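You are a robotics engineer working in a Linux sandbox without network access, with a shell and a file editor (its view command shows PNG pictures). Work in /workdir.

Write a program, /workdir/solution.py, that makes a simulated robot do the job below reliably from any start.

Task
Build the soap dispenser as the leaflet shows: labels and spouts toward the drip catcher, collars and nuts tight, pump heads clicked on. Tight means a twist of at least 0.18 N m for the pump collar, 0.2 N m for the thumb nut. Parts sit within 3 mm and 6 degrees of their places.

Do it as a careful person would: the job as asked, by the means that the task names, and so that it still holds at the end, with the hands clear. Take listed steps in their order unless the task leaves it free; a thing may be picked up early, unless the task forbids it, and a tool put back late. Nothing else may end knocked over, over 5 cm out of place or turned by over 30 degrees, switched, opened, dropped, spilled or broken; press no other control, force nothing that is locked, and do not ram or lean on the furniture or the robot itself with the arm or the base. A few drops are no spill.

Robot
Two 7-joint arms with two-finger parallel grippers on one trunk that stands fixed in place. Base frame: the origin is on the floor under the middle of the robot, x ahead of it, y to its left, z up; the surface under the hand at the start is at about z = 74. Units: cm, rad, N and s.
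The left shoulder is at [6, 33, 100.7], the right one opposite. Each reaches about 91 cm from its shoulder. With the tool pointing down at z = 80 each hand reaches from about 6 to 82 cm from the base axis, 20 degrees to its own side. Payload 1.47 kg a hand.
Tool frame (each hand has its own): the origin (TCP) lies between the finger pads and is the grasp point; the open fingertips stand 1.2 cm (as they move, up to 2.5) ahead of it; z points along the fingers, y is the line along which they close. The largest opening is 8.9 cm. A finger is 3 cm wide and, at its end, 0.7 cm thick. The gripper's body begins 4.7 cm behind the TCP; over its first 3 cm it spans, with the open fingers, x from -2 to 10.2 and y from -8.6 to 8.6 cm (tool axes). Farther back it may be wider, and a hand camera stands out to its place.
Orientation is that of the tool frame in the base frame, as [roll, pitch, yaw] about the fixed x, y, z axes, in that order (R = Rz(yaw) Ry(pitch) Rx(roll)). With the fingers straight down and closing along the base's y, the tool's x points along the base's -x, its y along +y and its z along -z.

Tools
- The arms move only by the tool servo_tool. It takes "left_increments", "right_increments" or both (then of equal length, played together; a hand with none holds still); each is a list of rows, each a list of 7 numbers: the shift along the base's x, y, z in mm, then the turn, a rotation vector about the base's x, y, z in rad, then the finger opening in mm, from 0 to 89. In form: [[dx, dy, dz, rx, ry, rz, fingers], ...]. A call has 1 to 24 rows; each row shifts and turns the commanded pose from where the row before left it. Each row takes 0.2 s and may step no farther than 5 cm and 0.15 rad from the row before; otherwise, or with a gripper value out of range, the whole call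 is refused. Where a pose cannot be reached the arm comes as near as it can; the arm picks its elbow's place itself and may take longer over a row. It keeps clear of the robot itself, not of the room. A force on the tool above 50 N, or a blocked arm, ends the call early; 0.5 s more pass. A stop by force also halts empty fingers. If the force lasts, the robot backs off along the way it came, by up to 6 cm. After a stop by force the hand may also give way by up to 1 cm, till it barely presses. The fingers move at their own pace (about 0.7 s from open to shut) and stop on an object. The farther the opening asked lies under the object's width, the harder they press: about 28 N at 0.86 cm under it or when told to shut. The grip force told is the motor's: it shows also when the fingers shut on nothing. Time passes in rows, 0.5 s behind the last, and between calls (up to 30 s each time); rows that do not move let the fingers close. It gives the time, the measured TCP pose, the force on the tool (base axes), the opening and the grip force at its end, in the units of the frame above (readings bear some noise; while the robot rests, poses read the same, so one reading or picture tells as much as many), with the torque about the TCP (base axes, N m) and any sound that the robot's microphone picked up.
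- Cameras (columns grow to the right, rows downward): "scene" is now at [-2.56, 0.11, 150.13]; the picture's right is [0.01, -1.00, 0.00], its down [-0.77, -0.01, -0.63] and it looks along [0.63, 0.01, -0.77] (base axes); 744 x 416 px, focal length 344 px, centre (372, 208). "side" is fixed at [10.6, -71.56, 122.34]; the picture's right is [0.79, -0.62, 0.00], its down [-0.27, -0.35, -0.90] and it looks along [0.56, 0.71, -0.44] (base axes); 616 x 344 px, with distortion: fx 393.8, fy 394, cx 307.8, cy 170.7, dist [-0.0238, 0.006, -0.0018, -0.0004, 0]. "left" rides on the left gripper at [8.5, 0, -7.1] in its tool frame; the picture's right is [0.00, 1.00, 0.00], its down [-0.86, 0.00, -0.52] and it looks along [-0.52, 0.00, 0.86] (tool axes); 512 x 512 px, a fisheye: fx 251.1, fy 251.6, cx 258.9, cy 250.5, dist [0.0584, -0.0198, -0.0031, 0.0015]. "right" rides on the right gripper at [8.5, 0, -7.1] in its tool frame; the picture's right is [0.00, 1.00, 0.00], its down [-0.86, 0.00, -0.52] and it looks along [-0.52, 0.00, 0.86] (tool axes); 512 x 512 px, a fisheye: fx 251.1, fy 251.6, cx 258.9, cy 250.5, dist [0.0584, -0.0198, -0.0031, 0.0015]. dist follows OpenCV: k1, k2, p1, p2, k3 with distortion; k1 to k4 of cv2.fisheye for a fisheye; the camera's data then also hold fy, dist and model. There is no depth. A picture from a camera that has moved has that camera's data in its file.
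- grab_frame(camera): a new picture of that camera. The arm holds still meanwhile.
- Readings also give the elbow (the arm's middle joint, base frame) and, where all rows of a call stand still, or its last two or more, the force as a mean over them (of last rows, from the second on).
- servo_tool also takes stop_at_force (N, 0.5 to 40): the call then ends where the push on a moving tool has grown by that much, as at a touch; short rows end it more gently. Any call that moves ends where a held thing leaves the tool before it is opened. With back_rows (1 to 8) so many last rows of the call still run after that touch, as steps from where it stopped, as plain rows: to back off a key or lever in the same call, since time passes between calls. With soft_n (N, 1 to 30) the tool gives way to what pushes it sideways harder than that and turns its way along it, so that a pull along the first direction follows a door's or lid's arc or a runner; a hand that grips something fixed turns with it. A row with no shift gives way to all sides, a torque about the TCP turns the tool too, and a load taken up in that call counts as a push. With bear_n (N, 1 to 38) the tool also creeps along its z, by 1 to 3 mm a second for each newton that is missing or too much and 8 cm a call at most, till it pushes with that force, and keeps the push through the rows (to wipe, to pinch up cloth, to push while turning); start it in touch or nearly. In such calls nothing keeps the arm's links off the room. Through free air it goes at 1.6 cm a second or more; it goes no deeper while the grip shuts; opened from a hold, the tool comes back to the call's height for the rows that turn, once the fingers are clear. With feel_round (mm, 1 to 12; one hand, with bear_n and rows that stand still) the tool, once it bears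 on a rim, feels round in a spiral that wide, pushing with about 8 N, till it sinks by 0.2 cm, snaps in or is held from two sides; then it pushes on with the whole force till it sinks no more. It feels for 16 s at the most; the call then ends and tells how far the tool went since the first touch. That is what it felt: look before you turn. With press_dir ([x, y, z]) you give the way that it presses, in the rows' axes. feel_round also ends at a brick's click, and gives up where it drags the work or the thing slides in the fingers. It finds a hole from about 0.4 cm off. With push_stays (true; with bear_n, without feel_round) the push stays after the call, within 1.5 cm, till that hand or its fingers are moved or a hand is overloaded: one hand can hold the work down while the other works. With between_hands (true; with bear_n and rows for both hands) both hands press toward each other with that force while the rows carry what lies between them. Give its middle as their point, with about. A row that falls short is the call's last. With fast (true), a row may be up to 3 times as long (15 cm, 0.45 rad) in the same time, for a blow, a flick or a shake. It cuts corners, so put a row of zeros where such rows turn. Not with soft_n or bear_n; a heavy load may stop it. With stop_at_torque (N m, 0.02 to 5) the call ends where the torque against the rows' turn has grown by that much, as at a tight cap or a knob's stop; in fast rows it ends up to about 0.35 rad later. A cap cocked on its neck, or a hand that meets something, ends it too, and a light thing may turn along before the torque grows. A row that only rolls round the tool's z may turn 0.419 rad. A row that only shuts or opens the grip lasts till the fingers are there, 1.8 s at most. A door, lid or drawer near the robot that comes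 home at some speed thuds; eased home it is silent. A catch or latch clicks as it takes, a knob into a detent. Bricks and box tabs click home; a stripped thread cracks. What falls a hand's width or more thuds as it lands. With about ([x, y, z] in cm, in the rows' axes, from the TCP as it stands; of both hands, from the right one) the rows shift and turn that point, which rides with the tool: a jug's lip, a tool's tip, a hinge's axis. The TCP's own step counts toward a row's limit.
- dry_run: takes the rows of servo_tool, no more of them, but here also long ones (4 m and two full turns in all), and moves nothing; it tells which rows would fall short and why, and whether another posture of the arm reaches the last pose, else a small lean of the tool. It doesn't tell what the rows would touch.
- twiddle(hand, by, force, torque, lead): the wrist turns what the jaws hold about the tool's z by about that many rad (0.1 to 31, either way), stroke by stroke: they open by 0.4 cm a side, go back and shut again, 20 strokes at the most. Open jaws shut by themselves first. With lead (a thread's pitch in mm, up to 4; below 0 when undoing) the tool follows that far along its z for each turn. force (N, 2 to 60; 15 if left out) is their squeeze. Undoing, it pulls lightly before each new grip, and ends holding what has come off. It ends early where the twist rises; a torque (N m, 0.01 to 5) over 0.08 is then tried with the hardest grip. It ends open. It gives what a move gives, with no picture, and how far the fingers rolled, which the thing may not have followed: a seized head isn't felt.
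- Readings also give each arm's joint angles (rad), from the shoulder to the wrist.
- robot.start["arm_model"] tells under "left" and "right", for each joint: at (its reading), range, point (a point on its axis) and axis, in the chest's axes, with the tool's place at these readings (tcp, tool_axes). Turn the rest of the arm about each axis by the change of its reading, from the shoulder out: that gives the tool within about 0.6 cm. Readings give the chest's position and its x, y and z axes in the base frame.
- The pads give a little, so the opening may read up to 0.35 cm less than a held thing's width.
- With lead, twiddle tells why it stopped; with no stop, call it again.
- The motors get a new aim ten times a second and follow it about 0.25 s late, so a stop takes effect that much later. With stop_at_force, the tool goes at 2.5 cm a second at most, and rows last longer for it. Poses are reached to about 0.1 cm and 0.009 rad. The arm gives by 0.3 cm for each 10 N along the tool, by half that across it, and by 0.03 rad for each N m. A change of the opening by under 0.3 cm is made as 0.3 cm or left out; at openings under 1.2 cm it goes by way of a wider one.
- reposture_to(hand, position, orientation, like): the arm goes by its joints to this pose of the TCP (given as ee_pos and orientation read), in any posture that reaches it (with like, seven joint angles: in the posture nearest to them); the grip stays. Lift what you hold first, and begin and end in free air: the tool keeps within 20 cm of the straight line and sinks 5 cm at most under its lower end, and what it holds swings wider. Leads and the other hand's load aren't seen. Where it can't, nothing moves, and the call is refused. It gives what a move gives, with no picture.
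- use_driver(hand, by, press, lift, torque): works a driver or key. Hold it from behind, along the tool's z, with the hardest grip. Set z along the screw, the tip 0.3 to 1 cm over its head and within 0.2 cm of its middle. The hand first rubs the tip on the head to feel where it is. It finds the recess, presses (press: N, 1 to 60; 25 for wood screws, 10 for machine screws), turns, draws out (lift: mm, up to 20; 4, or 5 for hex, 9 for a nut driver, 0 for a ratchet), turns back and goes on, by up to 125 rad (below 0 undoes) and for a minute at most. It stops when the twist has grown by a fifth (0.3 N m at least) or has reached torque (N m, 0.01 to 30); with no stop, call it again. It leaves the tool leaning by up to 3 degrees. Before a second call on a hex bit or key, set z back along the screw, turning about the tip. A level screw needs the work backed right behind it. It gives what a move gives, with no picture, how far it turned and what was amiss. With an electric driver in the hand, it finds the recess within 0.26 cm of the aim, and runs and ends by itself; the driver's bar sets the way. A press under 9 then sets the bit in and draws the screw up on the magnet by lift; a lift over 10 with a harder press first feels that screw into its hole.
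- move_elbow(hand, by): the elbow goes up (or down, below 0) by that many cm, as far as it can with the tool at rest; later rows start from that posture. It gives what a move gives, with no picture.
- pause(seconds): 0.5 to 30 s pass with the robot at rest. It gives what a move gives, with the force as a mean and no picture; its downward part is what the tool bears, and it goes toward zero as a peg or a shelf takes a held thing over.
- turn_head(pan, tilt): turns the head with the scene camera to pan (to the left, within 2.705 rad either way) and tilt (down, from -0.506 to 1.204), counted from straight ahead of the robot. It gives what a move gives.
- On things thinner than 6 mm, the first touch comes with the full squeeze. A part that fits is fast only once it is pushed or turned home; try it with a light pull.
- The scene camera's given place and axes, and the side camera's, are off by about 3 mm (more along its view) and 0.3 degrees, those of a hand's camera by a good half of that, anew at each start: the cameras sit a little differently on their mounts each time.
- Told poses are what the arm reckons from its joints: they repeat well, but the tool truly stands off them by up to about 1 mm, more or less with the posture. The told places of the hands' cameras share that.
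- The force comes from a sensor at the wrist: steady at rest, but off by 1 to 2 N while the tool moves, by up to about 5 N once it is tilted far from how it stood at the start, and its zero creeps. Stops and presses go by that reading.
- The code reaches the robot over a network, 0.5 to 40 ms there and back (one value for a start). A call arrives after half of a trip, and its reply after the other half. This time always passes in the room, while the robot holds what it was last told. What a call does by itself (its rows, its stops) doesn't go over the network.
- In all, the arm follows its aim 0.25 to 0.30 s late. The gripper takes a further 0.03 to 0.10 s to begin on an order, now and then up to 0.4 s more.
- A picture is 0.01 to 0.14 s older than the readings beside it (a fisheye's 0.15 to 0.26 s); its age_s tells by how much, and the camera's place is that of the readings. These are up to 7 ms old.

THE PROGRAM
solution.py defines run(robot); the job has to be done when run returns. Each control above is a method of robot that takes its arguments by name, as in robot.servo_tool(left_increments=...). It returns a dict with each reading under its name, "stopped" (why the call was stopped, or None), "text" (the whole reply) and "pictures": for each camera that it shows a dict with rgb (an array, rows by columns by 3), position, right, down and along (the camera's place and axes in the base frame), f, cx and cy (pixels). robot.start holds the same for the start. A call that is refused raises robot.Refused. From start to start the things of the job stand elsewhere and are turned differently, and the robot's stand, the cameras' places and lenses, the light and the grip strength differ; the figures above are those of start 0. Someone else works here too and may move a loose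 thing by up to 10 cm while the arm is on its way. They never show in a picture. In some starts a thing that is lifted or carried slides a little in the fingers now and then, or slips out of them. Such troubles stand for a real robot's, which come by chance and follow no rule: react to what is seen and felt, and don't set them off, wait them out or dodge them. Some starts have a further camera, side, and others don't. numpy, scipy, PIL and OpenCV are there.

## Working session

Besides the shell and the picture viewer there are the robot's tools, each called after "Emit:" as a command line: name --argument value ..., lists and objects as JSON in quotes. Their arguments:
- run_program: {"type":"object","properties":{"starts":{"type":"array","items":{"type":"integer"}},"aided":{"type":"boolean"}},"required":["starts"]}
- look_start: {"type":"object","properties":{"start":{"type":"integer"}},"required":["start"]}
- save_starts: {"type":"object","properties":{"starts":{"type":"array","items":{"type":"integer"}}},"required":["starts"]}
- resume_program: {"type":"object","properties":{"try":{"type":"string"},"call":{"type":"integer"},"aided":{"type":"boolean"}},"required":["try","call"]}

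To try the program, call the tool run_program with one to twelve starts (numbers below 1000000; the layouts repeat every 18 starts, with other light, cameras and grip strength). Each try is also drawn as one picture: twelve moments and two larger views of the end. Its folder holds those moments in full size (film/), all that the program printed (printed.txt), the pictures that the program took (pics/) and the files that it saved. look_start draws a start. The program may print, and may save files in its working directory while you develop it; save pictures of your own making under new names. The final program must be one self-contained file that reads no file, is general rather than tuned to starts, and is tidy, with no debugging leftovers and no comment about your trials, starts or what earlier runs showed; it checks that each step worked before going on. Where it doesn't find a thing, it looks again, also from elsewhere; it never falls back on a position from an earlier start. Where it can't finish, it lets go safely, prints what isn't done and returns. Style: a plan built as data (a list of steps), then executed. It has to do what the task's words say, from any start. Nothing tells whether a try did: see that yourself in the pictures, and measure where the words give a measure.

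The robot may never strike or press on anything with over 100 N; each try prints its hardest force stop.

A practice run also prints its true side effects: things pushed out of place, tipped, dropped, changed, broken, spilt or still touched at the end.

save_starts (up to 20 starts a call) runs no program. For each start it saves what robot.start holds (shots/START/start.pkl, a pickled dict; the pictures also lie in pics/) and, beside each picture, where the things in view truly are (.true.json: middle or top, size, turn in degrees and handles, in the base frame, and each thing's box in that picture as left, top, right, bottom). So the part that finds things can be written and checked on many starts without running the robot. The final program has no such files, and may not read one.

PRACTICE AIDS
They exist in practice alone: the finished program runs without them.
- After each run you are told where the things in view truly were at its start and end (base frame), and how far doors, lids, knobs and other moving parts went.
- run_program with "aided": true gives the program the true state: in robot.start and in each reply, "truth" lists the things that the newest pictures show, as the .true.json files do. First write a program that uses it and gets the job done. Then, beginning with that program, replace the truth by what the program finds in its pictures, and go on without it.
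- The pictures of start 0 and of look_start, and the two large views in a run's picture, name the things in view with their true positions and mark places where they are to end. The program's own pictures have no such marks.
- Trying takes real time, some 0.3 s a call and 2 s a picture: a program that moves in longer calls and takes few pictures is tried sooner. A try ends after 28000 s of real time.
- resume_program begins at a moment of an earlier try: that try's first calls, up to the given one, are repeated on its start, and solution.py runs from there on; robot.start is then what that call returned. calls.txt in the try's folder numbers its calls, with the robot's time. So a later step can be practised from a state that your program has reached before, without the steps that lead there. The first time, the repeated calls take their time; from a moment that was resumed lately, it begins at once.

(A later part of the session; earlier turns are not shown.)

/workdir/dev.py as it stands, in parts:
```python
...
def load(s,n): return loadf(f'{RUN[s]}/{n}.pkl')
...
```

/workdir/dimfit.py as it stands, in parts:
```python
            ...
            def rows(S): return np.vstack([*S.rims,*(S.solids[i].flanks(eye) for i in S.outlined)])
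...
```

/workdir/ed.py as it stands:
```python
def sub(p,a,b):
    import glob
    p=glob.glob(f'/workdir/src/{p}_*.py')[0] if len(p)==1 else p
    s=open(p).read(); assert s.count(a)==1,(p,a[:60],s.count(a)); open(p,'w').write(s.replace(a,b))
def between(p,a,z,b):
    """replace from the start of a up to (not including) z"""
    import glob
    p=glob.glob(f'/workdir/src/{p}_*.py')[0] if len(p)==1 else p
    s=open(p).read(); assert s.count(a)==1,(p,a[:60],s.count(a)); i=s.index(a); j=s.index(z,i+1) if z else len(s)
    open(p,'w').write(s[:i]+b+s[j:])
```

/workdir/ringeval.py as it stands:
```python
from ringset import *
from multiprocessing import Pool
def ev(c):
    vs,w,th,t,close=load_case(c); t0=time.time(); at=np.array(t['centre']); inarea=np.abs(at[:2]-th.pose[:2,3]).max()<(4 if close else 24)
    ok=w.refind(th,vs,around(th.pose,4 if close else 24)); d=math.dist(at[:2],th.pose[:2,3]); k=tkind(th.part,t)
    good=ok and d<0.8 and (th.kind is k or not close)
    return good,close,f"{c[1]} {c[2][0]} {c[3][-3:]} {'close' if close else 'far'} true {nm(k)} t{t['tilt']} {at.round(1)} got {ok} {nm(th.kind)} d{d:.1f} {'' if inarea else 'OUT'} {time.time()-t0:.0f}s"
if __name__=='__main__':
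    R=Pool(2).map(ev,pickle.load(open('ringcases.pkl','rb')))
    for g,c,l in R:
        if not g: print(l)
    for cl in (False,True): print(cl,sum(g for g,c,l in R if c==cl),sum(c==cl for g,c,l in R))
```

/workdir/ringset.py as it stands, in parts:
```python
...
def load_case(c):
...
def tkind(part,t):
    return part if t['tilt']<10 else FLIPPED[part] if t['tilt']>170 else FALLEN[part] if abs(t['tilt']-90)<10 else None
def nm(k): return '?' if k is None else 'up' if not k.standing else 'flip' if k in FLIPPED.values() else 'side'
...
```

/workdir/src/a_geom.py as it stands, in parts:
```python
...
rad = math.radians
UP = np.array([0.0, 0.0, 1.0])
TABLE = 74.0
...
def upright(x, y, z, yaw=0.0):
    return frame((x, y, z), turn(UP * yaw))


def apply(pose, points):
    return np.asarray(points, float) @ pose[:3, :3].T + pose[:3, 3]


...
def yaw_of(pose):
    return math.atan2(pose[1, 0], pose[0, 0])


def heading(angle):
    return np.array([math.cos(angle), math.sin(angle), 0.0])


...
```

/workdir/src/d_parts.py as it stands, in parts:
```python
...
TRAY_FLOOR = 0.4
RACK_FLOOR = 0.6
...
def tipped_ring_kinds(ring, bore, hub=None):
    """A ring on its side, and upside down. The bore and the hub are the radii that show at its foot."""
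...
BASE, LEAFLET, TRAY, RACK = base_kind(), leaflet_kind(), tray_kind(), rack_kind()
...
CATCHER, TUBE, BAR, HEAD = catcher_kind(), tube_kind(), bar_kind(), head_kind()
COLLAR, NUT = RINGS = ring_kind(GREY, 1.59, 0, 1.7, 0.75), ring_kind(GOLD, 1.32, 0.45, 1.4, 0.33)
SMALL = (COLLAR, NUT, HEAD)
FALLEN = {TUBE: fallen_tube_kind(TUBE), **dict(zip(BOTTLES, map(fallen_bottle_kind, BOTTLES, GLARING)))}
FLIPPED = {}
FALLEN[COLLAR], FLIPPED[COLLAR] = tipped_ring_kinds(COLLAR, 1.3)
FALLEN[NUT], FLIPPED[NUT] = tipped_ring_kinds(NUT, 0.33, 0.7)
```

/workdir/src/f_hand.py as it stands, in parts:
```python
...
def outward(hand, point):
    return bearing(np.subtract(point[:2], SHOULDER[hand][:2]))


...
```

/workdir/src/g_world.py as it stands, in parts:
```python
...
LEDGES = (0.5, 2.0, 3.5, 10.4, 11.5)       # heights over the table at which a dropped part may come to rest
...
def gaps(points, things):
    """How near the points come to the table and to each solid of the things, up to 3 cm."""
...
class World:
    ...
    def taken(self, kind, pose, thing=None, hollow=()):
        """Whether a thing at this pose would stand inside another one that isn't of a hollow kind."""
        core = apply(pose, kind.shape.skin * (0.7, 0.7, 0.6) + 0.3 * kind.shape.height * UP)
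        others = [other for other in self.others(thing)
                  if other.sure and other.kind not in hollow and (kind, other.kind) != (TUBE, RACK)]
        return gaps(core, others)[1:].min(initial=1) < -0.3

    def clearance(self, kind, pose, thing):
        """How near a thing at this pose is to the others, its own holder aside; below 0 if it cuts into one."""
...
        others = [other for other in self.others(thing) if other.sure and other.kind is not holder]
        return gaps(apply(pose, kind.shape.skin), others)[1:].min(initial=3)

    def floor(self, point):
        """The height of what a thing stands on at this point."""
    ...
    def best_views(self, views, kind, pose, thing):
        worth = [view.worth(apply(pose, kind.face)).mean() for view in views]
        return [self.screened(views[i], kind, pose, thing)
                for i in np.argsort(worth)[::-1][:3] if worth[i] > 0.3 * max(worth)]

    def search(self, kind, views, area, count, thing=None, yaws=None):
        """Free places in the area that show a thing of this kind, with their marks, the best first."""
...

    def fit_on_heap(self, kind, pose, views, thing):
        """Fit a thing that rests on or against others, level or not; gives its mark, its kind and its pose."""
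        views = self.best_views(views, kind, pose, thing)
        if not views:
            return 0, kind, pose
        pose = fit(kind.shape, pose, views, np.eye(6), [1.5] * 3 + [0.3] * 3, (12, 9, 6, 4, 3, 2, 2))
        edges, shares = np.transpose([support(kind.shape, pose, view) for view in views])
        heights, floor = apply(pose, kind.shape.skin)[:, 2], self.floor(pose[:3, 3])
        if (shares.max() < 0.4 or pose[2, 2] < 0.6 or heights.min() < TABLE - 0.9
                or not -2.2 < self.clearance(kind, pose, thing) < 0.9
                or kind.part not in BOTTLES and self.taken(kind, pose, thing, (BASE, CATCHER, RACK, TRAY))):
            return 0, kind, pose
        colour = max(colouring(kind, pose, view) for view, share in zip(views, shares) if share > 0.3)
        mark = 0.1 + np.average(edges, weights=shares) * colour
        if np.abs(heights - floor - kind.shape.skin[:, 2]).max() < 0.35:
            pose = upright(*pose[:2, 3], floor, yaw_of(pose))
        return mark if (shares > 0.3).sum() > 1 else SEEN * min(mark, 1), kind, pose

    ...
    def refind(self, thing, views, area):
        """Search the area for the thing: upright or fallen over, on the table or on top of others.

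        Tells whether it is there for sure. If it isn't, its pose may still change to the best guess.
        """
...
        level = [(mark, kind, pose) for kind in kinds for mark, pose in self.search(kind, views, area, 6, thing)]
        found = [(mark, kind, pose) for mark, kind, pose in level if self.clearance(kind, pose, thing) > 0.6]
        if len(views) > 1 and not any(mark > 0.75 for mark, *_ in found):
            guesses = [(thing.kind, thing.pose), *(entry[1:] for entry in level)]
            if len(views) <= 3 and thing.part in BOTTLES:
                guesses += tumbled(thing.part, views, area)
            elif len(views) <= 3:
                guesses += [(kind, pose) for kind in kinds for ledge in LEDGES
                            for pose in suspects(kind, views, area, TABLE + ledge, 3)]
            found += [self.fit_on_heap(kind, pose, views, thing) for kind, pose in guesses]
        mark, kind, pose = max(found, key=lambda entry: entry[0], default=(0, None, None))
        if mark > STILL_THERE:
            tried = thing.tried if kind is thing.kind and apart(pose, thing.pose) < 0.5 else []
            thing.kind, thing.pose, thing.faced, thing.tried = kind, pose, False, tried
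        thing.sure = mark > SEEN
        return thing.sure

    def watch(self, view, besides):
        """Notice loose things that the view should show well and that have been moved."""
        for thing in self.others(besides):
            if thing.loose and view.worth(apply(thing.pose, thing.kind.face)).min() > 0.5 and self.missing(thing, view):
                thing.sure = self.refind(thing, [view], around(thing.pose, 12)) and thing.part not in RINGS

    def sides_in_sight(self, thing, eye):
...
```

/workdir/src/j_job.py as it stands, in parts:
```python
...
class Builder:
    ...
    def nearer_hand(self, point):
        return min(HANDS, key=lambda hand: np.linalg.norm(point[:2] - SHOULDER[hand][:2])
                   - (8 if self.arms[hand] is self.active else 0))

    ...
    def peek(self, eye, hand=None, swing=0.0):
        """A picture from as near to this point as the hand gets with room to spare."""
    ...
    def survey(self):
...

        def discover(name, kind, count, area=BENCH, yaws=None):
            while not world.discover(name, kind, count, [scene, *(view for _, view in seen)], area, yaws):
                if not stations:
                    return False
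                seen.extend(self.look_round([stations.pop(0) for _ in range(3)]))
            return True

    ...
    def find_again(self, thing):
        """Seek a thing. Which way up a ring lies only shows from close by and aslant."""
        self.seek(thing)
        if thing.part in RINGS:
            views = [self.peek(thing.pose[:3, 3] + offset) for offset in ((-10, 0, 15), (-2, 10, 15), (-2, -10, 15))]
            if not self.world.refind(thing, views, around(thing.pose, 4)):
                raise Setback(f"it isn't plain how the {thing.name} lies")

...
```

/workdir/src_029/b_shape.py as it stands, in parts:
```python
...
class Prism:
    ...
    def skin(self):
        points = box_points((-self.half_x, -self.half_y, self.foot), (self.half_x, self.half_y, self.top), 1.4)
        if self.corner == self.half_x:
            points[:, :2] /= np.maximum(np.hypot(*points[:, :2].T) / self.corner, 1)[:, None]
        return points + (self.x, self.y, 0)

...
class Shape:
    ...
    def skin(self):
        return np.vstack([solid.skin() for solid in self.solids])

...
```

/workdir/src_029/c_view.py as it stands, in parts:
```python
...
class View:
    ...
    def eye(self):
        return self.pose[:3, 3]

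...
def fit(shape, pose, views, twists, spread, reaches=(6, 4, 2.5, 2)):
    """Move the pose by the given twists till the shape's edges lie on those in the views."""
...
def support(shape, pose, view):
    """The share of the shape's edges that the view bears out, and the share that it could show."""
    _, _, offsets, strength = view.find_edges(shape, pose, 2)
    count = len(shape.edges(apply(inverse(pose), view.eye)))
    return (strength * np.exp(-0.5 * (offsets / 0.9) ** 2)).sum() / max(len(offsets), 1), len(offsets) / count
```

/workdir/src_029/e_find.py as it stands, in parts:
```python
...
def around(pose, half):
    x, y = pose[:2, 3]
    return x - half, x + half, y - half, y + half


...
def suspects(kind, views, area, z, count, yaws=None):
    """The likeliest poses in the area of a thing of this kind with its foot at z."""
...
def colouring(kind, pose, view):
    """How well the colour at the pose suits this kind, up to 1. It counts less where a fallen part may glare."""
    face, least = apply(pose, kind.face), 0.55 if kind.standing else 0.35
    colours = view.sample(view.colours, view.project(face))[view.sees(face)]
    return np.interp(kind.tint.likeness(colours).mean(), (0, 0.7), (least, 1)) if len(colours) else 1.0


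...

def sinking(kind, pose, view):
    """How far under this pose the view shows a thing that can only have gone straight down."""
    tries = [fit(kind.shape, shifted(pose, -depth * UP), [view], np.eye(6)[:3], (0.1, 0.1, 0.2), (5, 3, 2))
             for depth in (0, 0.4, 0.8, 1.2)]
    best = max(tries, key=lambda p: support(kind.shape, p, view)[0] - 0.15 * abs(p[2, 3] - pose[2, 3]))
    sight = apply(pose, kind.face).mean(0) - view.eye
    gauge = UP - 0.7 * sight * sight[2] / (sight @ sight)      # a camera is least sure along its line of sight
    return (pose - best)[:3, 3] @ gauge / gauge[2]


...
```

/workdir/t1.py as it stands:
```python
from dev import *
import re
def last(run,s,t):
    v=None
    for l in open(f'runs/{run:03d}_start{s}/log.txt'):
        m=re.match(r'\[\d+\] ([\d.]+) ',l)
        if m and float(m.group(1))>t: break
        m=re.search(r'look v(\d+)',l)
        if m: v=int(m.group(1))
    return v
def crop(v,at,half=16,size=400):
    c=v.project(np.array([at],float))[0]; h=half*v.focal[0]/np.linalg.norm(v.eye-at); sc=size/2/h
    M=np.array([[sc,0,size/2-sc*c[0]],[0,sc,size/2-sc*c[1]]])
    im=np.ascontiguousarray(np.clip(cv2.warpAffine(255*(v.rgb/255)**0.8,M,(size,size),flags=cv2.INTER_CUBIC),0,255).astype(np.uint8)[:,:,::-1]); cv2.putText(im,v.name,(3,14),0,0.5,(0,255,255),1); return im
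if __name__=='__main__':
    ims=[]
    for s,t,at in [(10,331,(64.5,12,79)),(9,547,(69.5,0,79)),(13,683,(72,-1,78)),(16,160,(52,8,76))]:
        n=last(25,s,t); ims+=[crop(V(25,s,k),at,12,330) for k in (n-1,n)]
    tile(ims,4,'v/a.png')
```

```bash
cd /workdir && python - <<'E'
from ed import *
sub('e','''def sinking(kind''','''def weigh(kind, pose, views):
    """How well the views together bear a thing out at this pose. A tipped ring has many faint edges."""
    edges, shares = np.transpose([support(kind.shape, pose, view) for view in views])
    if shares.max() < 0.4:
        return 0.0
    colour = max(colouring(kind, pose, view) for view, share in zip(views, shares) if share > 0.3)
    mark = np.average(edges, weights=shares) * colour * (1.2 if kind.standing in RINGS else 1)
    return mark if (shares > 0.3).sum() > 1 else 0.45 * mark


def sinking(kind''')
between('g','''    def fit_on_heap''','''    def discover''','''    def search_ring(self, kind, views, area, thing):
        """Like search, for a ring that may lie any way up: that only shows when all views are fitted at once."""
        yaws, found = np.arange(0, kind.period or 0.1, rad(30)), []
        for x, y, yaw in [(*pose[:2, 3], yaw_of(pose)) for pose in suspects(kind, views, area, TABLE + TRAY_FLOOR, 5)
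                          ] + [(*thing.pose[:2, 3], yaw) for yaw in yaws]:
            pose = upright(x, y, self.floor(np.array([x, y, TABLE])), yaw)
            if best := self.best_views(views, kind, pose, thing):
                spread = (0.7, 0.7, 0.3)[:len(kind.twists)]
                pose = fit(kind.shape, pose, best, kind.twists, spread, (8, 6, 4, 2.5, 2))
                found += [] if self.taken(kind, pose, thing) else [(weigh(kind, pose, best), pose)]
        return sorted(found, key=lambda entry: -entry[0])[:3]

    def fit_on_heap(self, kind, pose, views, thing):
        """Fit a thing that rests on or against others, level or not; gives its mark, its kind and its pose."""
        views = self.best_views(views, kind, pose, thing)
        if not views:
            return 0, kind, pose
        pose = fit(kind.shape, pose, views, np.eye(6), [1.5] * 3 + [0.3] * 3, (12, 9, 6, 4, 3, 2, 2))
        heights, floor = apply(pose, kind.shape.skin)[:, 2], self.floor(pose[:3, 3])
        if (pose[2, 2] < 0.6 or heights.min() < TABLE - 0.9 or not -2.2 < self.clearance(kind, pose, thing) < 0.9
                or kind.part not in BOTTLES and self.taken(kind, pose, thing, (BASE, CATCHER, RACK, TRAY))):
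            return 0, kind, pose
        mark = 0.1 + weigh(kind, pose, views)
        if np.abs(heights - floor - kind.shape.skin[:, 2]).max() < 0.35:
            pose = upright(*pose[:2, 3], floor, yaw_of(pose))
        return mark, kind, pose

''')
sub('g','''        """How near a thing at this pose is to the others, its own holder aside; below 0 if it cuts into one."""
        holder = RACK if kind is TUBE else TRAY if kind.part in SMALL else None
        others = [other for other in self.others(thing) if other.sure and other.kind is not holder]
        return gaps(apply(pose, kind.shape.skin), others)[1:].min(initial=3)
''','''        """How near a thing at this pose is to the others, its own holder aside; below 0 if it cuts into one."""
        level = pose[2, 2] > 0.98 and pose[2, 3] < TABLE + RACK_FLOOR + 0.2
        holder = RACK if kind is TUBE else TRAY if kind.part in SMALL and level else None
        others = [other for other in self.others(thing) if other.sure and other.kind is not holder]
        return gaps(apply(pose, kind.shape.skin), others)[1:].min(initial=3)
''')
sub('g','''        level = [(mark, kind, pose) for kind in kinds for mark, pose in self.search(kind, views, area, 6, thing)]
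''','''        search = self.search_ring if thing.part in RINGS else partial(self.search, count=6)
        level = [(mark, kind, pose) for kind in kinds for mark, pose in search(kind, views, area, thing=thing)]
''')
sub('g','''                thing.sure = self.refind(thing, [view], around(thing.pose, 12)) and thing.part not in RINGS
''','''                self.refind(thing, [view], around(thing.pose, 12))
''')
sub('j','''            views = [self.peek(thing.pose[:3, 3] + offset) for offset in ((-10, 0, 15), (-2, 10, 15), (-2, -10, 15))]
''','''            hand, spot = self.nearer_hand(thing.pose[:3, 3]), thing.pose[:3, 3]
            views = [self.peek(spot + 9 * heading(outward(hand, spot) + swing) + 14 * UP, hand, swing)
                     for swing in np.radians((-90, 10, 90))]
''')
sub('d','tipped_ring_kinds(NUT, 0.33, 0.7)','tipped_ring_kinds(NUT, 0.33, 0.66)')
E
OMP_NUM_THREADS=1 OPENBLAS_NUM_THREADS=1 timeout 570 python ringeval.py 2>&1 | tail -50 | cut -c1-150
```

```text
0 199 lar far true side t90 [ 44.8 -27.7  76.1] got False up d9.0  9s
11 29 lar close true ? t155 [ 64.9 -23.9  75.8] got True flip d0.5  7s
11 38 lar close true up t0 [ 61.5 -22.9  75.2] got True side d3.5  6s
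11 91 lar close true ? t146 [ 43.8 -14.7  75.6] got True flip d0.6  3s
11 195 nut far true side t90 [ 46.5 -34.4  75.2] got True side d15.3  9s
11 246 lar close true flip t180 [ 41.6 -20.4  74.9] got True side d4.9  3s
11 249 lar far true flip t180 [ 41.6 -20.4  74.9] got True flip d5.9  9s
14 80 lar close true flip t180 [ 41.6 -16.3  74.9] got True side d22.9 OUT 6s
4 47 lar close true up t0 [ 40.2 -28.2  74.9] got True side d7.5  4s
4 75 lar far true flip t180 [ 47.4 -16.8  74.9] got True side d14.3  12s
4 81 lar close true flip t180 [ 47.4 -16.8  74.9] got True side d14.0 OUT 7s
5 39 lar far true side t90 [ 59.9 -23.4  76. ] got True flip d19.0  11s
5 157 lar close true side t90 [ 59.9 -23.4  76. ] got True side d3.2  7s
8 44 lar far true ? t42 [ 42.  -19.8  75.7] got False up d20.7  10s
8 147 lar close true ? t42 [ 42.  -19.8  75.7] got True side d6.0  4s
False 44 50
True 40 49
```

```bash
cd /workdir && wc -l src/*.py && cat build.sh && cat ringeval.py && cat ringset.py
```

```text
    84 src/a_geom.py
   178 src/b_shape.py
   192 src/c_view.py
   182 src/d_parts.py
   174 src/e_find.py
   194 src/f_hand.py
   228 src/g_world.py
   176 src/h_plan.py
   145 src/i_arm.py
   538 src/j_job.py
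    52 src/k_main.py
  2143 total
#!/bin/bash
cd /workdir; cat src/[a-k]_*.py > solution.py; [ "$1" = d ] && cat debug.py >> solution.py; [ -n "$2" ] && cat $2 >> solution.py; python -c "import ast;ast.parse(open('solution.py').read())" && wc -l solution.py
from ringset import *
from multiprocessing import Pool
def ev(c):
    vs,w,th,t,close=load_case(c); t0=time.time(); at=np.array(t['centre']); inarea=np.abs(at[:2]-th.pose[:2,3]).max()<(4 if close else 24)
    ok=w.refind(th,vs,around(th.pose,4 if close else 24)); d=math.dist(at[:2],th.pose[:2,3]); k=tkind(th.part,t)
    good=ok and d<0.8 and (th.kind is k or not close)
    return good,close,f"{c[1]} {c[2][0]} {c[3][-3:]} {'close' if close else 'far'} true {nm(k)} t{t['tilt']} {at.round(1)} got {ok} {nm(th.kind)} d{d:.1f} {'' if inarea else 'OUT'} {time.time()-t0:.0f}s"
if __name__=='__main__':
    R=Pool(2).map(ev,pickle.load(open('ringcases.pkl','rb')))
    for g,c,l in R:
        if not g: print(l)
    for cl in (False,True): print(cl,sum(g for g,c,l in R if c==cl),sum(c==cl for g,c,l in R))
from t1 import *
def cases(run):
    out=[]
    for d in sorted(glob.glob(f'runs/{run:03d}_start*')):
        s=int(d.split('start')[1]); L=open(d+'/log.txt').read().split('\n'); looks=[]; t=0
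        for l in L:
            m=re.match(r'\[\d+\] ([\d.]+) ',l)
            if m: t=float(m.group(1))
            m=re.search(r'look v(\d+)',l)
            if m: looks.append(int(m.group(1)))
            if l.startswith(('   pin','   held','   confirm','   calib')): looks=[]
            m=re.match(r'   refind (thumb nut|pump collar) (True|False) (\S*) ',l)
            if m:
                if len(looks)==3: out.append((run,s,tuple(looks),m.group(1),t))
                looks=[]
    return out
def load_case(c):
    run,s,ns,name,t=c; vs=[V(run,s,n) for n in ns]; w=vs[-1].world
    th=[x for x in w.things if x.name==name and x.loose and not x.sure]
    if np.mean([v.eye[2] for v in vs])<101:
        mid=np.mean([v.eye[:2] for v in vs],0)+(4.7,0); th=[min([x for x in w.things if x.name==name],key=lambda x:math.dist(x.pose[:2,3],mid))]
    if not th: return None
    th=th[0]; T={}
    for v in vs:
        for x in v.truth:
            if x['name']==name: T[tuple(np.round(x['centre'][:2],0))]=x
    T=[x for x in T.values() if all(math.dist(x['centre'][:2],o.pose[:2,3])>0.8 for o in w.others(th) if o.name==name)]
    close=np.mean([v.eye[2] for v in vs])<101
    return vs,w,th,(min(T,key=lambda x:math.dist(x['centre'][:2],th.pose[:2,3])) if T else None),close
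def tkind(part,t):
    return part if t['tilt']<10 else FLIPPED[part] if t['tilt']>170 else FALLEN[part] if abs(t['tilt']-90)<10 else None
def nm(k): return '?' if k is None else 'up' if not k.standing else 'flip' if k in FLIPPED.values() else 'side'
if __name__=='__main__':
    seen={}; keep=[]
    for c in cases(30):
        r=load_case(c)
        if not r or not r[3]: continue
        vs,w,th,t,close=r; key=(c[1],tuple(np.round(t['centre'][:2],0)),close)
        seen[key]=seen.get(key,0)+1
        if seen[key]>1: continue
        keep.append(c)
    pickle.dump(keep,open('ringcases.pkl','wb')); print(len(keep))
```

```bash
cd /workdir && cat src/e_find.py src/g_world.py
```

```text
# ---------------------------------------------------------------- finding things

def around(pose, half):
    x, y = pose[:2, 3]
    return x - half, x + half, y - half, y + half


def chart(kind, views, points):
    """The views laid over the points: edge direction (as a doubled angle) and likeness of colour."""
    total, weights = np.zeros(points.shape[:2] + (3,)), np.full(points.shape[:2], 0.003)
    for view in views:
        weight = view.worth(points)
        if weight.max() > 0:
            image = cv2.GaussianBlur(view.sample(view.colours, view.project(points)), (0, 0), 0.6)
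            along_x, along_y = np.gradient(image * (1, 2, 2), axis=(0, 1))
            power = (along_x ** 2 + along_y ** 2).sum(2) + 0.05 ** 2
            total += weight[..., None] * np.dstack([(along_y ** 2 - along_x ** 2).sum(2) / power,
                                                    -2 * (along_x * along_y).sum(2) / power,
                                                    kind.tint.likeness(image)])
            weights += weight
    return cv2.GaussianBlur((total / weights[..., None]).astype(np.float32), (0, 0), 0.7)


def stencil(kind, yaw):
    """The kernel that answers to a thing of this kind, so turned, in a chart."""
    rims = np.vstack(kind.shape.rims + kind.shape.soft_rims)
    rims = rims[np.abs(rims[:, 2] - kind.face[0, 2]) < 0.7]
    half = int(np.abs(np.hypot(*np.vstack([rims[:, :2], kind.beside[:, :2]]).T)).max() / kind.cell) + 2
    kernel = np.zeros((2 * half + 1, 2 * half + 1, 3), np.float32)
    doubled = 2 * (np.arctan2(rims[:, 4], rims[:, 3]) + yaw)
    for points, layer, weight in ((rims, 0, np.cos(doubled)), (rims, 1, np.sin(doubled)),
                                  (kind.face, 2, 0.8), (kind.beside, 2, -0.4)):
        cells = (points[:, :3] @ turn(UP * yaw).T / kind.cell).round().astype(int) + half
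        np.add.at(kernel, (cells[:, 0], cells[:, 1], layer), weight / len(points))
    return kernel


def suspects(kind, views, area, z, count, yaws=None):
    """The likeliest poses in the area of a thing of this kind with its foot at z."""
    if yaws is None:
        yaws = np.arange(0, kind.period, 1.8 * kind.cell / kind.shape.radius) if kind.period else [0.0]
    rim = int(kind.shape.radius / kind.cell) + 8
    points = grid(np.add(area, np.array([-1, 1, -1, 1]) * rim * kind.cell), kind.cell, z + kind.face[0, 2])
    layers = cv2.split(chart(kind, views, points))
    points = points[rim:-rim, rim:-rim]
    best, turned = np.full(points.shape[:2], -1.0), np.zeros(points.shape[:2])
    for yaw in yaws:
        answer = sum(cv2.filter2D(layer, -1, kernel) for layer, kernel
                     in zip(layers, cv2.split(stencil(kind, yaw))))[rim:-rim, rim:-rim]
        turned[answer > best] = yaw
        best = np.maximum(best, answer)
    poses = []
    while len(poses) < count and best.max() > 0.1:
        peak = np.unravel_index(best.argmax(), best.shape)
        poses.append(upright(*points[peak][:2], z, turned[peak]))
        best[np.linalg.norm(points - points[peak], axis=2) < 2] = -1
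    return poses + [pose @ upright(0, 0, 0, math.pi) for pose in poses if kind.standing]


def tumbled(bottle, views, area):
    """Kinds and poses, at any tilt, in which a bottle's outline takes in the most of its colour in the views."""
    fallen, chance, found = FALLEN[bottle], np.random.default_rng(0), []
    masks = [fallen.tint.likeness(cv2.GaussianBlur(view.colours, (0, 0), 1)) for view in views]
    masks = [(np.maximum(mask, 0.8 * binary_fill_holes(binary_closing(mask > 0.7, iterations=4))) - 0.35) * view.clear
             for view, mask in zip(views, masks)]
    cells = np.stack([grid(area, 1.0, TABLE + z) for z in range(17)])
    hues = [view.sample(mask, view.project(cells)) for view, mask in zip(views, masks)]
    bulk = gaussian_filter(np.sort(hues, 0)[:-1].mean(0), 1.7)

    def merit(poses, seed):
        total = 0
        for view, mask in zip(views, masks):
            across = np.linalg.svd([seed - view.eye])[2][[1, 2, 0]]
            sheet = seed + grid((-9, 9, -9, 9), 0.6, 0).reshape(-1, 3) @ across
            total += (meets(fallen.shape.solids, poses.reshape(-1, 4, 4), view.eye, sheet - view.eye)
                      @ view.sample(mask, view.project(sheet)))
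        return total.reshape(poses.shape[:-2])

    for _ in range(3):
        seed = cells[np.unravel_index(bulk.argmax(), bulk.shape)]
        bulk[np.linalg.norm(cells - seed, axis=-1) < 7] = -1
        swarm = np.array([[upright(*seed - 2.67 * UP, yaw)] for yaw in np.radians(range(0, 360, 15))])
        for step in np.geomspace(2.0, 0.1, 30):
            twists = chance.normal(0, step, (len(swarm), 16, 6)) * (0.6, 0.6, 0.6, 0.25, 0.25, 0.15)
            swarm = np.concatenate([swarm, swarm @ jolts(twists, 2.67 * UP)], 1)
            swarm = swarm[np.arange(len(swarm)), merit(swarm, seed).argmax(1), None]
        marks = merit(swarm[:, 0], seed)
        found += [(marks[i], swarm[i, 0] @ fallen.attitude) for i in np.argsort(-marks)[:12]]
    return [posture(bottle, pose) for mark, pose in found if mark > 0.5 * max(found, key=lambda f: f[0])[0]]


def posture(bottle, pose):
    """Whether a bottle at this pose counts as standing or as fallen, and its pose as such."""
    lying = [pose @ upright(0, 0, 0, side * math.pi / 2) @ inverse(FALLEN[bottle].attitude) for side in range(4)]
    return max([(bottle, pose), *((FALLEN[bottle], other) for other in lying)], key=lambda entry: entry[1][2, 2])


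def colouring(kind, pose, view):
    """How well the colour at the pose suits this kind, up to 1. It counts less where a fallen part may glare."""
    face, least = apply(pose, kind.face), 0.55 if kind.standing else 0.35
    colours = view.sample(view.colours, view.project(face))[view.sees(face)]
    return np.interp(kind.tint.likeness(colours).mean(), (0, 0.7), (least, 1)) if len(colours) else 1.0


def examine(kind, pose, view, swing=0.1):
    """Fit a resting thing in one view; gives how well its edges show (0 to 1), the share seen and the pose."""
    twists = np.vstack([np.eye(6)[2], kind.twists])
    fitted = fit(kind.shape, pose, [view], twists, (0.08, 0.7, 0.7, swing)[:len(twists)])
    edges, share = support(kind.shape, fitted, view)
    return edges * min(1.0, share / 0.25), share, shifted(fitted, (pose - fitted)[2, 3] * UP)


def weigh(kind, pose, views):
    """How well the views together bear a thing out at this pose. A tipped ring has many faint edges."""
    edges, shares = np.transpose([support(kind.shape, pose, view) for view in views])
    if shares.max() < 0.4:
        return 0.0
    colour = max(colouring(kind, pose, view) for view, share in zip(views, shares) if share > 0.3)
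    mark = np.average(edges, weights=shares) * colour * (1.2 if kind.standing in RINGS else 1)
    return mark if (shares > 0.3).sum() > 1 else 0.45 * mark


def sinking(kind, pose, view):
    """How far under this pose the view shows a thing that can only have gone straight down."""
    tries = [fit(kind.shape, shifted(pose, -depth * UP), [view], np.eye(6)[:3], (0.1, 0.1, 0.2), (5, 3, 2))
             for depth in (0, 0.4, 0.8, 1.2)]
    best = max(tries, key=lambda p: support(kind.shape, p, view)[0] - 0.15 * abs(p[2, 3] - pose[2, 3]))
    sight = apply(pose, kind.face).mean(0) - view.eye
    gauge = UP - 0.7 * sight * sight[2] / (sight @ sight)      # a camera is least sure along its line of sight
    return (pose - best)[:3, 3] @ gauge / gauge[2]


def label_votes(kind, pose, view):
    """For each side of a bottle, a quarter turn apart from -x on: above 0 if it shows the label."""
    votes = np.zeros(4)
    for side in range(4):
        facing = pose @ upright(0, 0, 0, side * math.pi / 2)
        label, plain = (apply(facing, [(-2.7, y, z) for y in np.linspace(-1.3, 1.3, 5) for z in heights])
                        for heights in ((4.2, 5.0, 6.0, 6.8), (2.2, 2.5, 2.8, 8.1)))
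        sight = apply(inverse(facing), view.eye) - (-2.7, 0, 5)
        square = -sight[0] / np.linalg.norm(sight)
        pixels = square * view.focal[0] / np.linalg.norm(sight)
        if square > 0.22 and pixels > 1.3 and view.sees(label).mean() > 0.7 and view.sees(plain).mean() > 0.2:
            inner, outer = (np.median(view.sample(view.colours, view.project(p))[view.sees(p), 0])
                            for p in (label, plain))
            contrast = (inner - outer) * (-1 if kind is CONDITIONER else 1)
            votes[side] = np.clip((contrast - 0.4) / 0.25, -1, 1) * min(1.0, pixels / 2.5, square / 0.4)
    return votes


def calibrate(pose, views):
    """Fit the base and the hands' camera mounts to the base's and the fingers' edges in (hand, view) pairs."""
    spread = np.r_[3, 3, 0.1, np.tile([0.1, 0.1, 0.2] + [0.003] * 3, 2), np.full(3 * len(views), 0.06)]
    state, fingers = np.zeros(len(spread)), finger_outline()
    mounts = {"left": slice(3, 9), "right": slice(9, 15)}
    for reach in (10, 6, 4, 3, 2, 2):
        base, rows = moved(pose, state[:3] @ BASE.twists), []
        for i, (hand, view) in enumerate(views):
            mount, arm_error = mounts[hand], slice(15 + 3 * i, 18 + 3 * i)
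            axes = np.kron(np.eye(2), view.remount(moved(np.eye(4), state[mount])).pose[:3, :3].T)
            own = view.unmasked().find_edges(fingers, view.tool, reach)
            room = view.find_edges(BASE.shape, shifted(base, state[arm_error]), reach)
            for edges in (own, room) if reach < 10 else (own,):
                slopes = np.zeros((len(edges[0]), len(state)))
                slopes[:, mount] = -view.drift(*edges[:2], axes, view.eye)
                if edges is room:
                    slopes[:, :3] = view.drift(*edges[:2], BASE.twists, base[:3, 3])
                    slopes[:, arm_error] = view.drift(*edges[:2], np.eye(6)[:3], base[:3, 3])
                rows.append((slopes, *edges[2:]))
        state += robust_step(*map(np.concatenate, zip(*rows)), reach, state, spread)
    return (moved(pose, state[:3] @ BASE.twists),
            {hand: moved(np.eye(4), state[mount]) for hand, mount in mounts.items()})


# ---------------------------------------------------------------- what stands where

SEEN = 0.55                # the share of its edges that must show for a thing to count as found
STILL_THERE = 0.38         # and for one that was found before
LEDGES = (0.5, 2.0, 3.5, 10.4, 11.5)       # heights over the table at which a dropped part may come to rest


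@dataclass(eq=False)
class Thing:
    name: str
    kind: Kind
    pose: np.ndarray
    loose: bool = True         # still waiting to be built in
    sure: bool = True          # its place is borne out by the last picture that should show it
    faced: bool = False        # a bottle whose label is known to lie on its -x side
    screwed: float = 0.0       # how far it has been turned on its thread
    tried: list = field(default_factory=list)      # the legs begun from where it is now

    @property
    def part(self):
        return self.kind.part

    @property
    def radius(self):
        return self.kind.shape.radius

    @property
    def heaped(self):
        """Whether it rests on other things rather than on the table, in the tray or in the rack."""
        return self.pose[2, 2] < 0.9999 or self.pose[2, 3] > TABLE + RACK_FLOOR + 0.1

    def settle(self, pose):
        """Take note that it has been set down at this pose, which may stand a bottle up or let a ring topple."""
        if pose[2, 2] < 0.5:
            self.kind, pose, self.sure = self.part, pose @ self.kind.attitude, self.part not in RINGS
        self.pose = pose


def gaps(points, things):
    """How near the points come to the table and to each solid of the things, up to 3 cm."""
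    out = [min(3.0, points[:, 2].min() - TABLE)]
    for thing in things:
        shape, (x, y, z) = thing.kind.shape, thing.pose[:3, 3]
        near = points[points[:, 2] < z + shape.height + 3]
        near = near[np.hypot(near[:, 0] - x, near[:, 1] - y) < shape.radius + 3]
        if len(near):
            near = (near - (x, y, z)) @ thing.pose[:3, :3]
            out += [min(3.0, solid.distance(near, 0.2)) for solid in shape.solids]
        else:
            out += [3.0] * len(shape.solids)
    return np.array(out)


class World:
    def __init__(self):
        self.things = []

    def others(self, thing):
        return [other for other in self.things if other is not thing]

    def of(self, kind):
        return [thing for thing in self.things if thing.part is kind]

    def screened(self, view, kind, pose, thing=None):
        """The view of a thing at this pose, blind where the other things stand before it."""
        line = np.linspace(pose[:2, 3], view.eye[:2], 12)
        return view.past([(other.pose, other.kind.shape.solids) for other in self.others(thing)
                          if other.sure and other.kind not in (LEAFLET, TRAY) and np.linalg.norm(
                              line - other.pose[:2, 3], axis=1).min() < other.radius + kind.shape.radius])

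    def taken(self, kind, pose, thing=None, hollow=()):
        """Whether a thing at this pose would stand inside another one that isn't of a hollow kind."""
        core = apply(pose, kind.shape.skin * (0.7, 0.7, 0.6) + 0.3 * kind.shape.height * UP)
        others = [other for other in self.others(thing)
                  if other.sure and other.kind not in hollow and (kind, other.kind) != (TUBE, RACK)]
        return gaps(core, others)[1:].min(initial=1) < -0.3

    def clearance(self, kind, pose, thing):
        """How near a thing at this pose is to the others, its own holder aside; below 0 if it cuts into one."""
        level = pose[2, 2] > 0.98 and pose[2, 3] < TABLE + RACK_FLOOR + 0.2
        holder = RACK if kind is TUBE else TRAY if kind.part in SMALL and level else None
        others = [other for other in self.others(thing) if other.sure and other.kind is not holder]
        return gaps(apply(pose, kind.shape.skin), others)[1:].min(initial=3)

    def floor(self, point):
        """The height of what a thing stands on at this point."""
        for tray in self.of(TRAY):
            if tray.kind.shape.solids[0].gap(apply(inverse(tray.pose), point)) < 0:
                return TABLE + TRAY_FLOOR
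        return TABLE

    def best_views(self, views, kind, pose, thing):
        worth = [view.worth(apply(pose, kind.face)).mean() for view in views]
        return [self.screened(views[i], kind, pose, thing)
                for i in np.argsort(worth)[::-1][:3] if worth[i] > 0.3 * max(worth)]

    def search(self, kind, views, area, count, thing=None, yaws=None):
        """Free places in the area that show a thing of this kind, with their marks, the best first."""
        z = TABLE + (RACK_FLOOR if kind is TUBE else TRAY_FLOOR if kind.part in SMALL else 0)
        found = []
        for pose in suspects(kind, views, area, z, count, yaws):
            if kind is not TUBE and kind in HANDLING:
                pose[2, 3] = self.floor(pose[:3, 3])
            best = self.best_views(views, kind, pose, thing)
            tries = [examine(kind, pose, view) for view in best]
            marks = [mark * min(1.0, share / 0.5) * colouring(kind, fitted, view)
                     for view, (mark, share, fitted) in zip(best, tries)]
            if tries and not self.taken(kind, tries[np.argmax(marks)][2], thing):
                found.append(((max(marks) + np.mean(marks)) / 2, tries[np.argmax(marks)][2]))
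        return sorted((entry for entry in found if entry[0] > SEEN), key=lambda entry: -entry[0])

    def search_ring(self, kind, views, area, thing):
        """Like search, for a ring that may lie any way up: that only shows when all views are fitted at once."""
        yaws, found = np.arange(0, kind.period or 0.1, rad(30)), []
        for x, y, yaw in [(*pose[:2, 3], yaw_of(pose)) for pose in suspects(kind, views, area, TABLE + TRAY_FLOOR, 5)
                          ] + [(*thing.pose[:2, 3], yaw) for yaw in yaws]:
            pose = upright(x, y, self.floor(np.array([x, y, TABLE])), yaw)
            if best := self.best_views(views, kind, pose, thing):
                spread = (0.7, 0.7, 0.3)[:len(kind.twists)]
                pose = fit(kind.shape, pose, best, kind.twists, spread, (8, 6, 4, 2.5, 2))
                found += [] if self.taken(kind, pose, thing) else [(weigh(kind, pose, best), pose)]
        return sorted(found, key=lambda entry: -entry[0])[:3]

    def fit_on_heap(self, kind, pose, views, thing):
        """Fit a thing that rests on or against others, level or not; gives its mark, its kind and its pose."""
        views = self.best_views(views, kind, pose, thing)
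        if not views:
            return 0, kind, pose
        pose = fit(kind.shape, pose, views, np.eye(6), [1.5] * 3 + [0.3] * 3, (12, 9, 6, 4, 3, 2, 2))
        heights, floor = apply(pose, kind.shape.skin)[:, 2], self.floor(pose[:3, 3])
        if (pose[2, 2] < 0.6 or heights.min() < TABLE - 0.9 or not -2.2 < self.clearance(kind, pose, thing) < 0.9
                or kind.part not in BOTTLES and self.taken(kind, pose, thing, (BASE, CATCHER, RACK, TRAY))):
            return 0, kind, pose
        mark = 0.1 + weigh(kind, pose, views)
        if np.abs(heights - floor - kind.shape.skin[:, 2]).max() < 0.35:
            pose = upright(*pose[:2, 3], floor, yaw_of(pose))
        return mark, kind, pose

    def discover(self, name, kind, count, views, area=BENCH, yaws=None):
        """Add things of this kind till there are so many; tells whether there are."""
        if len(self.of(kind)) < count:
            for _, pose in self.search(kind, views, area, count + 5, yaws=yaws):
                if len(self.of(kind)) < count and not self.taken(kind, pose):
                    self.things.append(Thing(name, kind, pose, loose=kind in HANDLING))
        return len(self.of(kind)) == count

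    def check(self, thing, view, swing=0.1):
        """Examine the thing where it is thought to be; if it shows poorly there, also turned a little."""
        view = self.screened(view, thing.kind, thing.pose, thing)
        tries = [examine(thing.kind, thing.pose, view, swing)]
        if tries[0][0] < 0.7 and thing.kind.period and swing >= 0.1:
            others = (examine(thing.kind, thing.pose @ upright(0, 0, 0, yaw), view) for yaw in (-0.3, -0.15, 0.15, 0.3))
            tries += [other for other in others if other[0] > max(SEEN, tries[0][0] + 0.05)]
        return max(tries, key=lambda entry: entry[0])

    def pin(self, thing, view, swing=0.1):
        """Refit the thing near where it is thought to be; tells whether the view shows it there."""
        mark, _, pose = self.check(thing, view, swing)
        thing.sure = mark > STILL_THERE
        if thing.sure:
            thing.pose = pose
        return thing.sure

    def shift_of(self, thing, view):
        """The small move that takes a thing from where it is thought to be to where the view shows it."""
        kind, view = thing.kind, self.screened(view, thing.kind, thing.pose, thing)
        spread = (0.15, 0.15, 0.004)[:len(kind.twists)]
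        return fit(kind.shape, thing.pose, [view], kind.twists, spread) @ inverse(thing.pose)

    def missing(self, thing, view):
        """Whether the view should show the thing well and doesn't."""
        mark, share, _ = self.check(thing, view)
        return share > 0.7 and mark < 0.33

    def refind(self, thing, views, area):
        """Search the area for the thing: upright or fallen over, on the table or on top of others.

        Tells whether it is there for sure. If it isn't, its pose may still change to the best guess.
        """
        kinds = list(filter(None, (thing.part, FALLEN.get(thing.part), FLIPPED.get(thing.part))))
        search = self.search_ring if thing.part in RINGS else partial(self.search, count=6)
        level = [(mark, kind, pose) for kind in kinds for mark, pose in search(kind, views, area, thing=thing)]
        found = [(mark, kind, pose) for mark, kind, pose in level if self.clearance(kind, pose, thing) > 0.6]
        if len(views) > 1 and not any(mark > 0.75 for mark, *_ in found):
            guesses = [(thing.kind, thing.pose), *(entry[1:] for entry in level)]
            if len(views) <= 3 and thing.part in BOTTLES:
                guesses += tumbled(thing.part, views, area)
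            elif len(views) <= 3:
                guesses += [(kind, pose) for kind in kinds for ledge in LEDGES
                            for pose in suspects(kind, views, area, TABLE + ledge, 3)]
            found += [self.fit_on_heap(kind, pose, views, thing) for kind, pose in guesses]
        mark, kind, pose = max(found, key=lambda entry: entry[0], default=(0, None, None))
        if mark > STILL_THERE:
            tried = thing.tried if kind is thing.kind and apart(pose, thing.pose) < 0.5 else []
            thing.kind, thing.pose, thing.faced, thing.tried = kind, pose, False, tried
        thing.sure = mark > SEEN
        return thing.sure

    def watch(self, view, besides):
        """Notice loose things that the view should show well and that have been moved."""
        for thing in self.others(besides):
            if thing.loose and view.worth(apply(thing.pose, thing.kind.face)).min() > 0.5 and self.missing(thing, view):
                self.refind(thing, [view], around(thing.pose, 12))

    def sides_in_sight(self, thing, eye):
        """How well each side of a bottle, a quarter turn apart from -x on, is seen from the eye."""
        normals = np.array([-heading(yaw_of(thing.pose) + side * math.pi / 2) for side in range(4)])
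        spots = thing.pose[:3, 3] + 4 * UP + 2.7 * normals
        seen = np.interp(((eye - spots) * normals).sum(1) / np.linalg.norm(eye - spots, axis=1), (0.22, 0.4), (0, 1))
        for other in self.others(thing):
            back = inverse(other.pose)
            seen *= ~hidden(apply(back, spots), apply(back, eye), other.kind.shape.solids)
        return seen

    def read_label(self, thing, views):
        """Turn a bottle's frame to its label, if the views tell on which side that is."""
        votes = np.zeros(4)
        for view in views:
            view = self.screened(view, thing.kind, thing.pose, thing)
            mark, _, pose = examine(thing.kind, thing.pose, view, 0.03)
            votes += label_votes(thing.kind, pose if mark > STILL_THERE else thing.pose, view)
        second, first = np.sort(np.clip(votes, -1.5, 3))[-2:]
        if first - second > 0.8 and (first > 0.6 or (first > -0.2 and second < -0.7)):
            thing.pose = thing.pose @ upright(0, 0, 0, votes.argmax() * math.pi / 2)
            thing.faced = True
        return thing.faced
```

```bash
cd /workdir && cat > ringdump.py <<'E'
from ringset import *
from multiprocessing import Pool
def ev(c):
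    vs,w,th,t,close=load_case(c); at=np.array(t['centre']); area=around(th.pose,4 if close else 24)
    kinds=[th.part,FALLEN[th.part],FLIPPED[th.part]]; rows=[]
    level=[(m,k,p) for k in kinds for m,p in w.search_ring(k,vs,area,th)]
    for m,k,p in level: rows.append(('level',m,nm(k),p,w.clearance(k,p,th)))
    guesses=[(th.kind,th.pose),*(e[1:] for e in level)]+[(k,p) for k in kinds for l in LEDGES for p in suspects(k,vs,area,TABLE+l,3)]
    for k,p in guesses:
        m,k,p=w.fit_on_heap(k,p,vs,th)
        if m>0: rows.append(('heap',m,nm(k),p,w.clearance(k,p,th)))
    return c,close,t,nm(tkind(th.part,t)),rows
if __name__=='__main__':
    pickle.dump(Pool(2).map(ev,pickle.load(open('ringcases.pkl','rb'))),open('ringdump.pkl','wb'))
E
./build.sh d drop5.py; time OMP_NUM_THREADS=1 OPENBLAS_NUM_THREADS=1 timeout 570 python ringdump.py 2>&1 | tail -5 | cut -c1-200
```

```text
2240 solution.py
real	5m36.776s
user	10m41.017s
sys	0m17.125s
```

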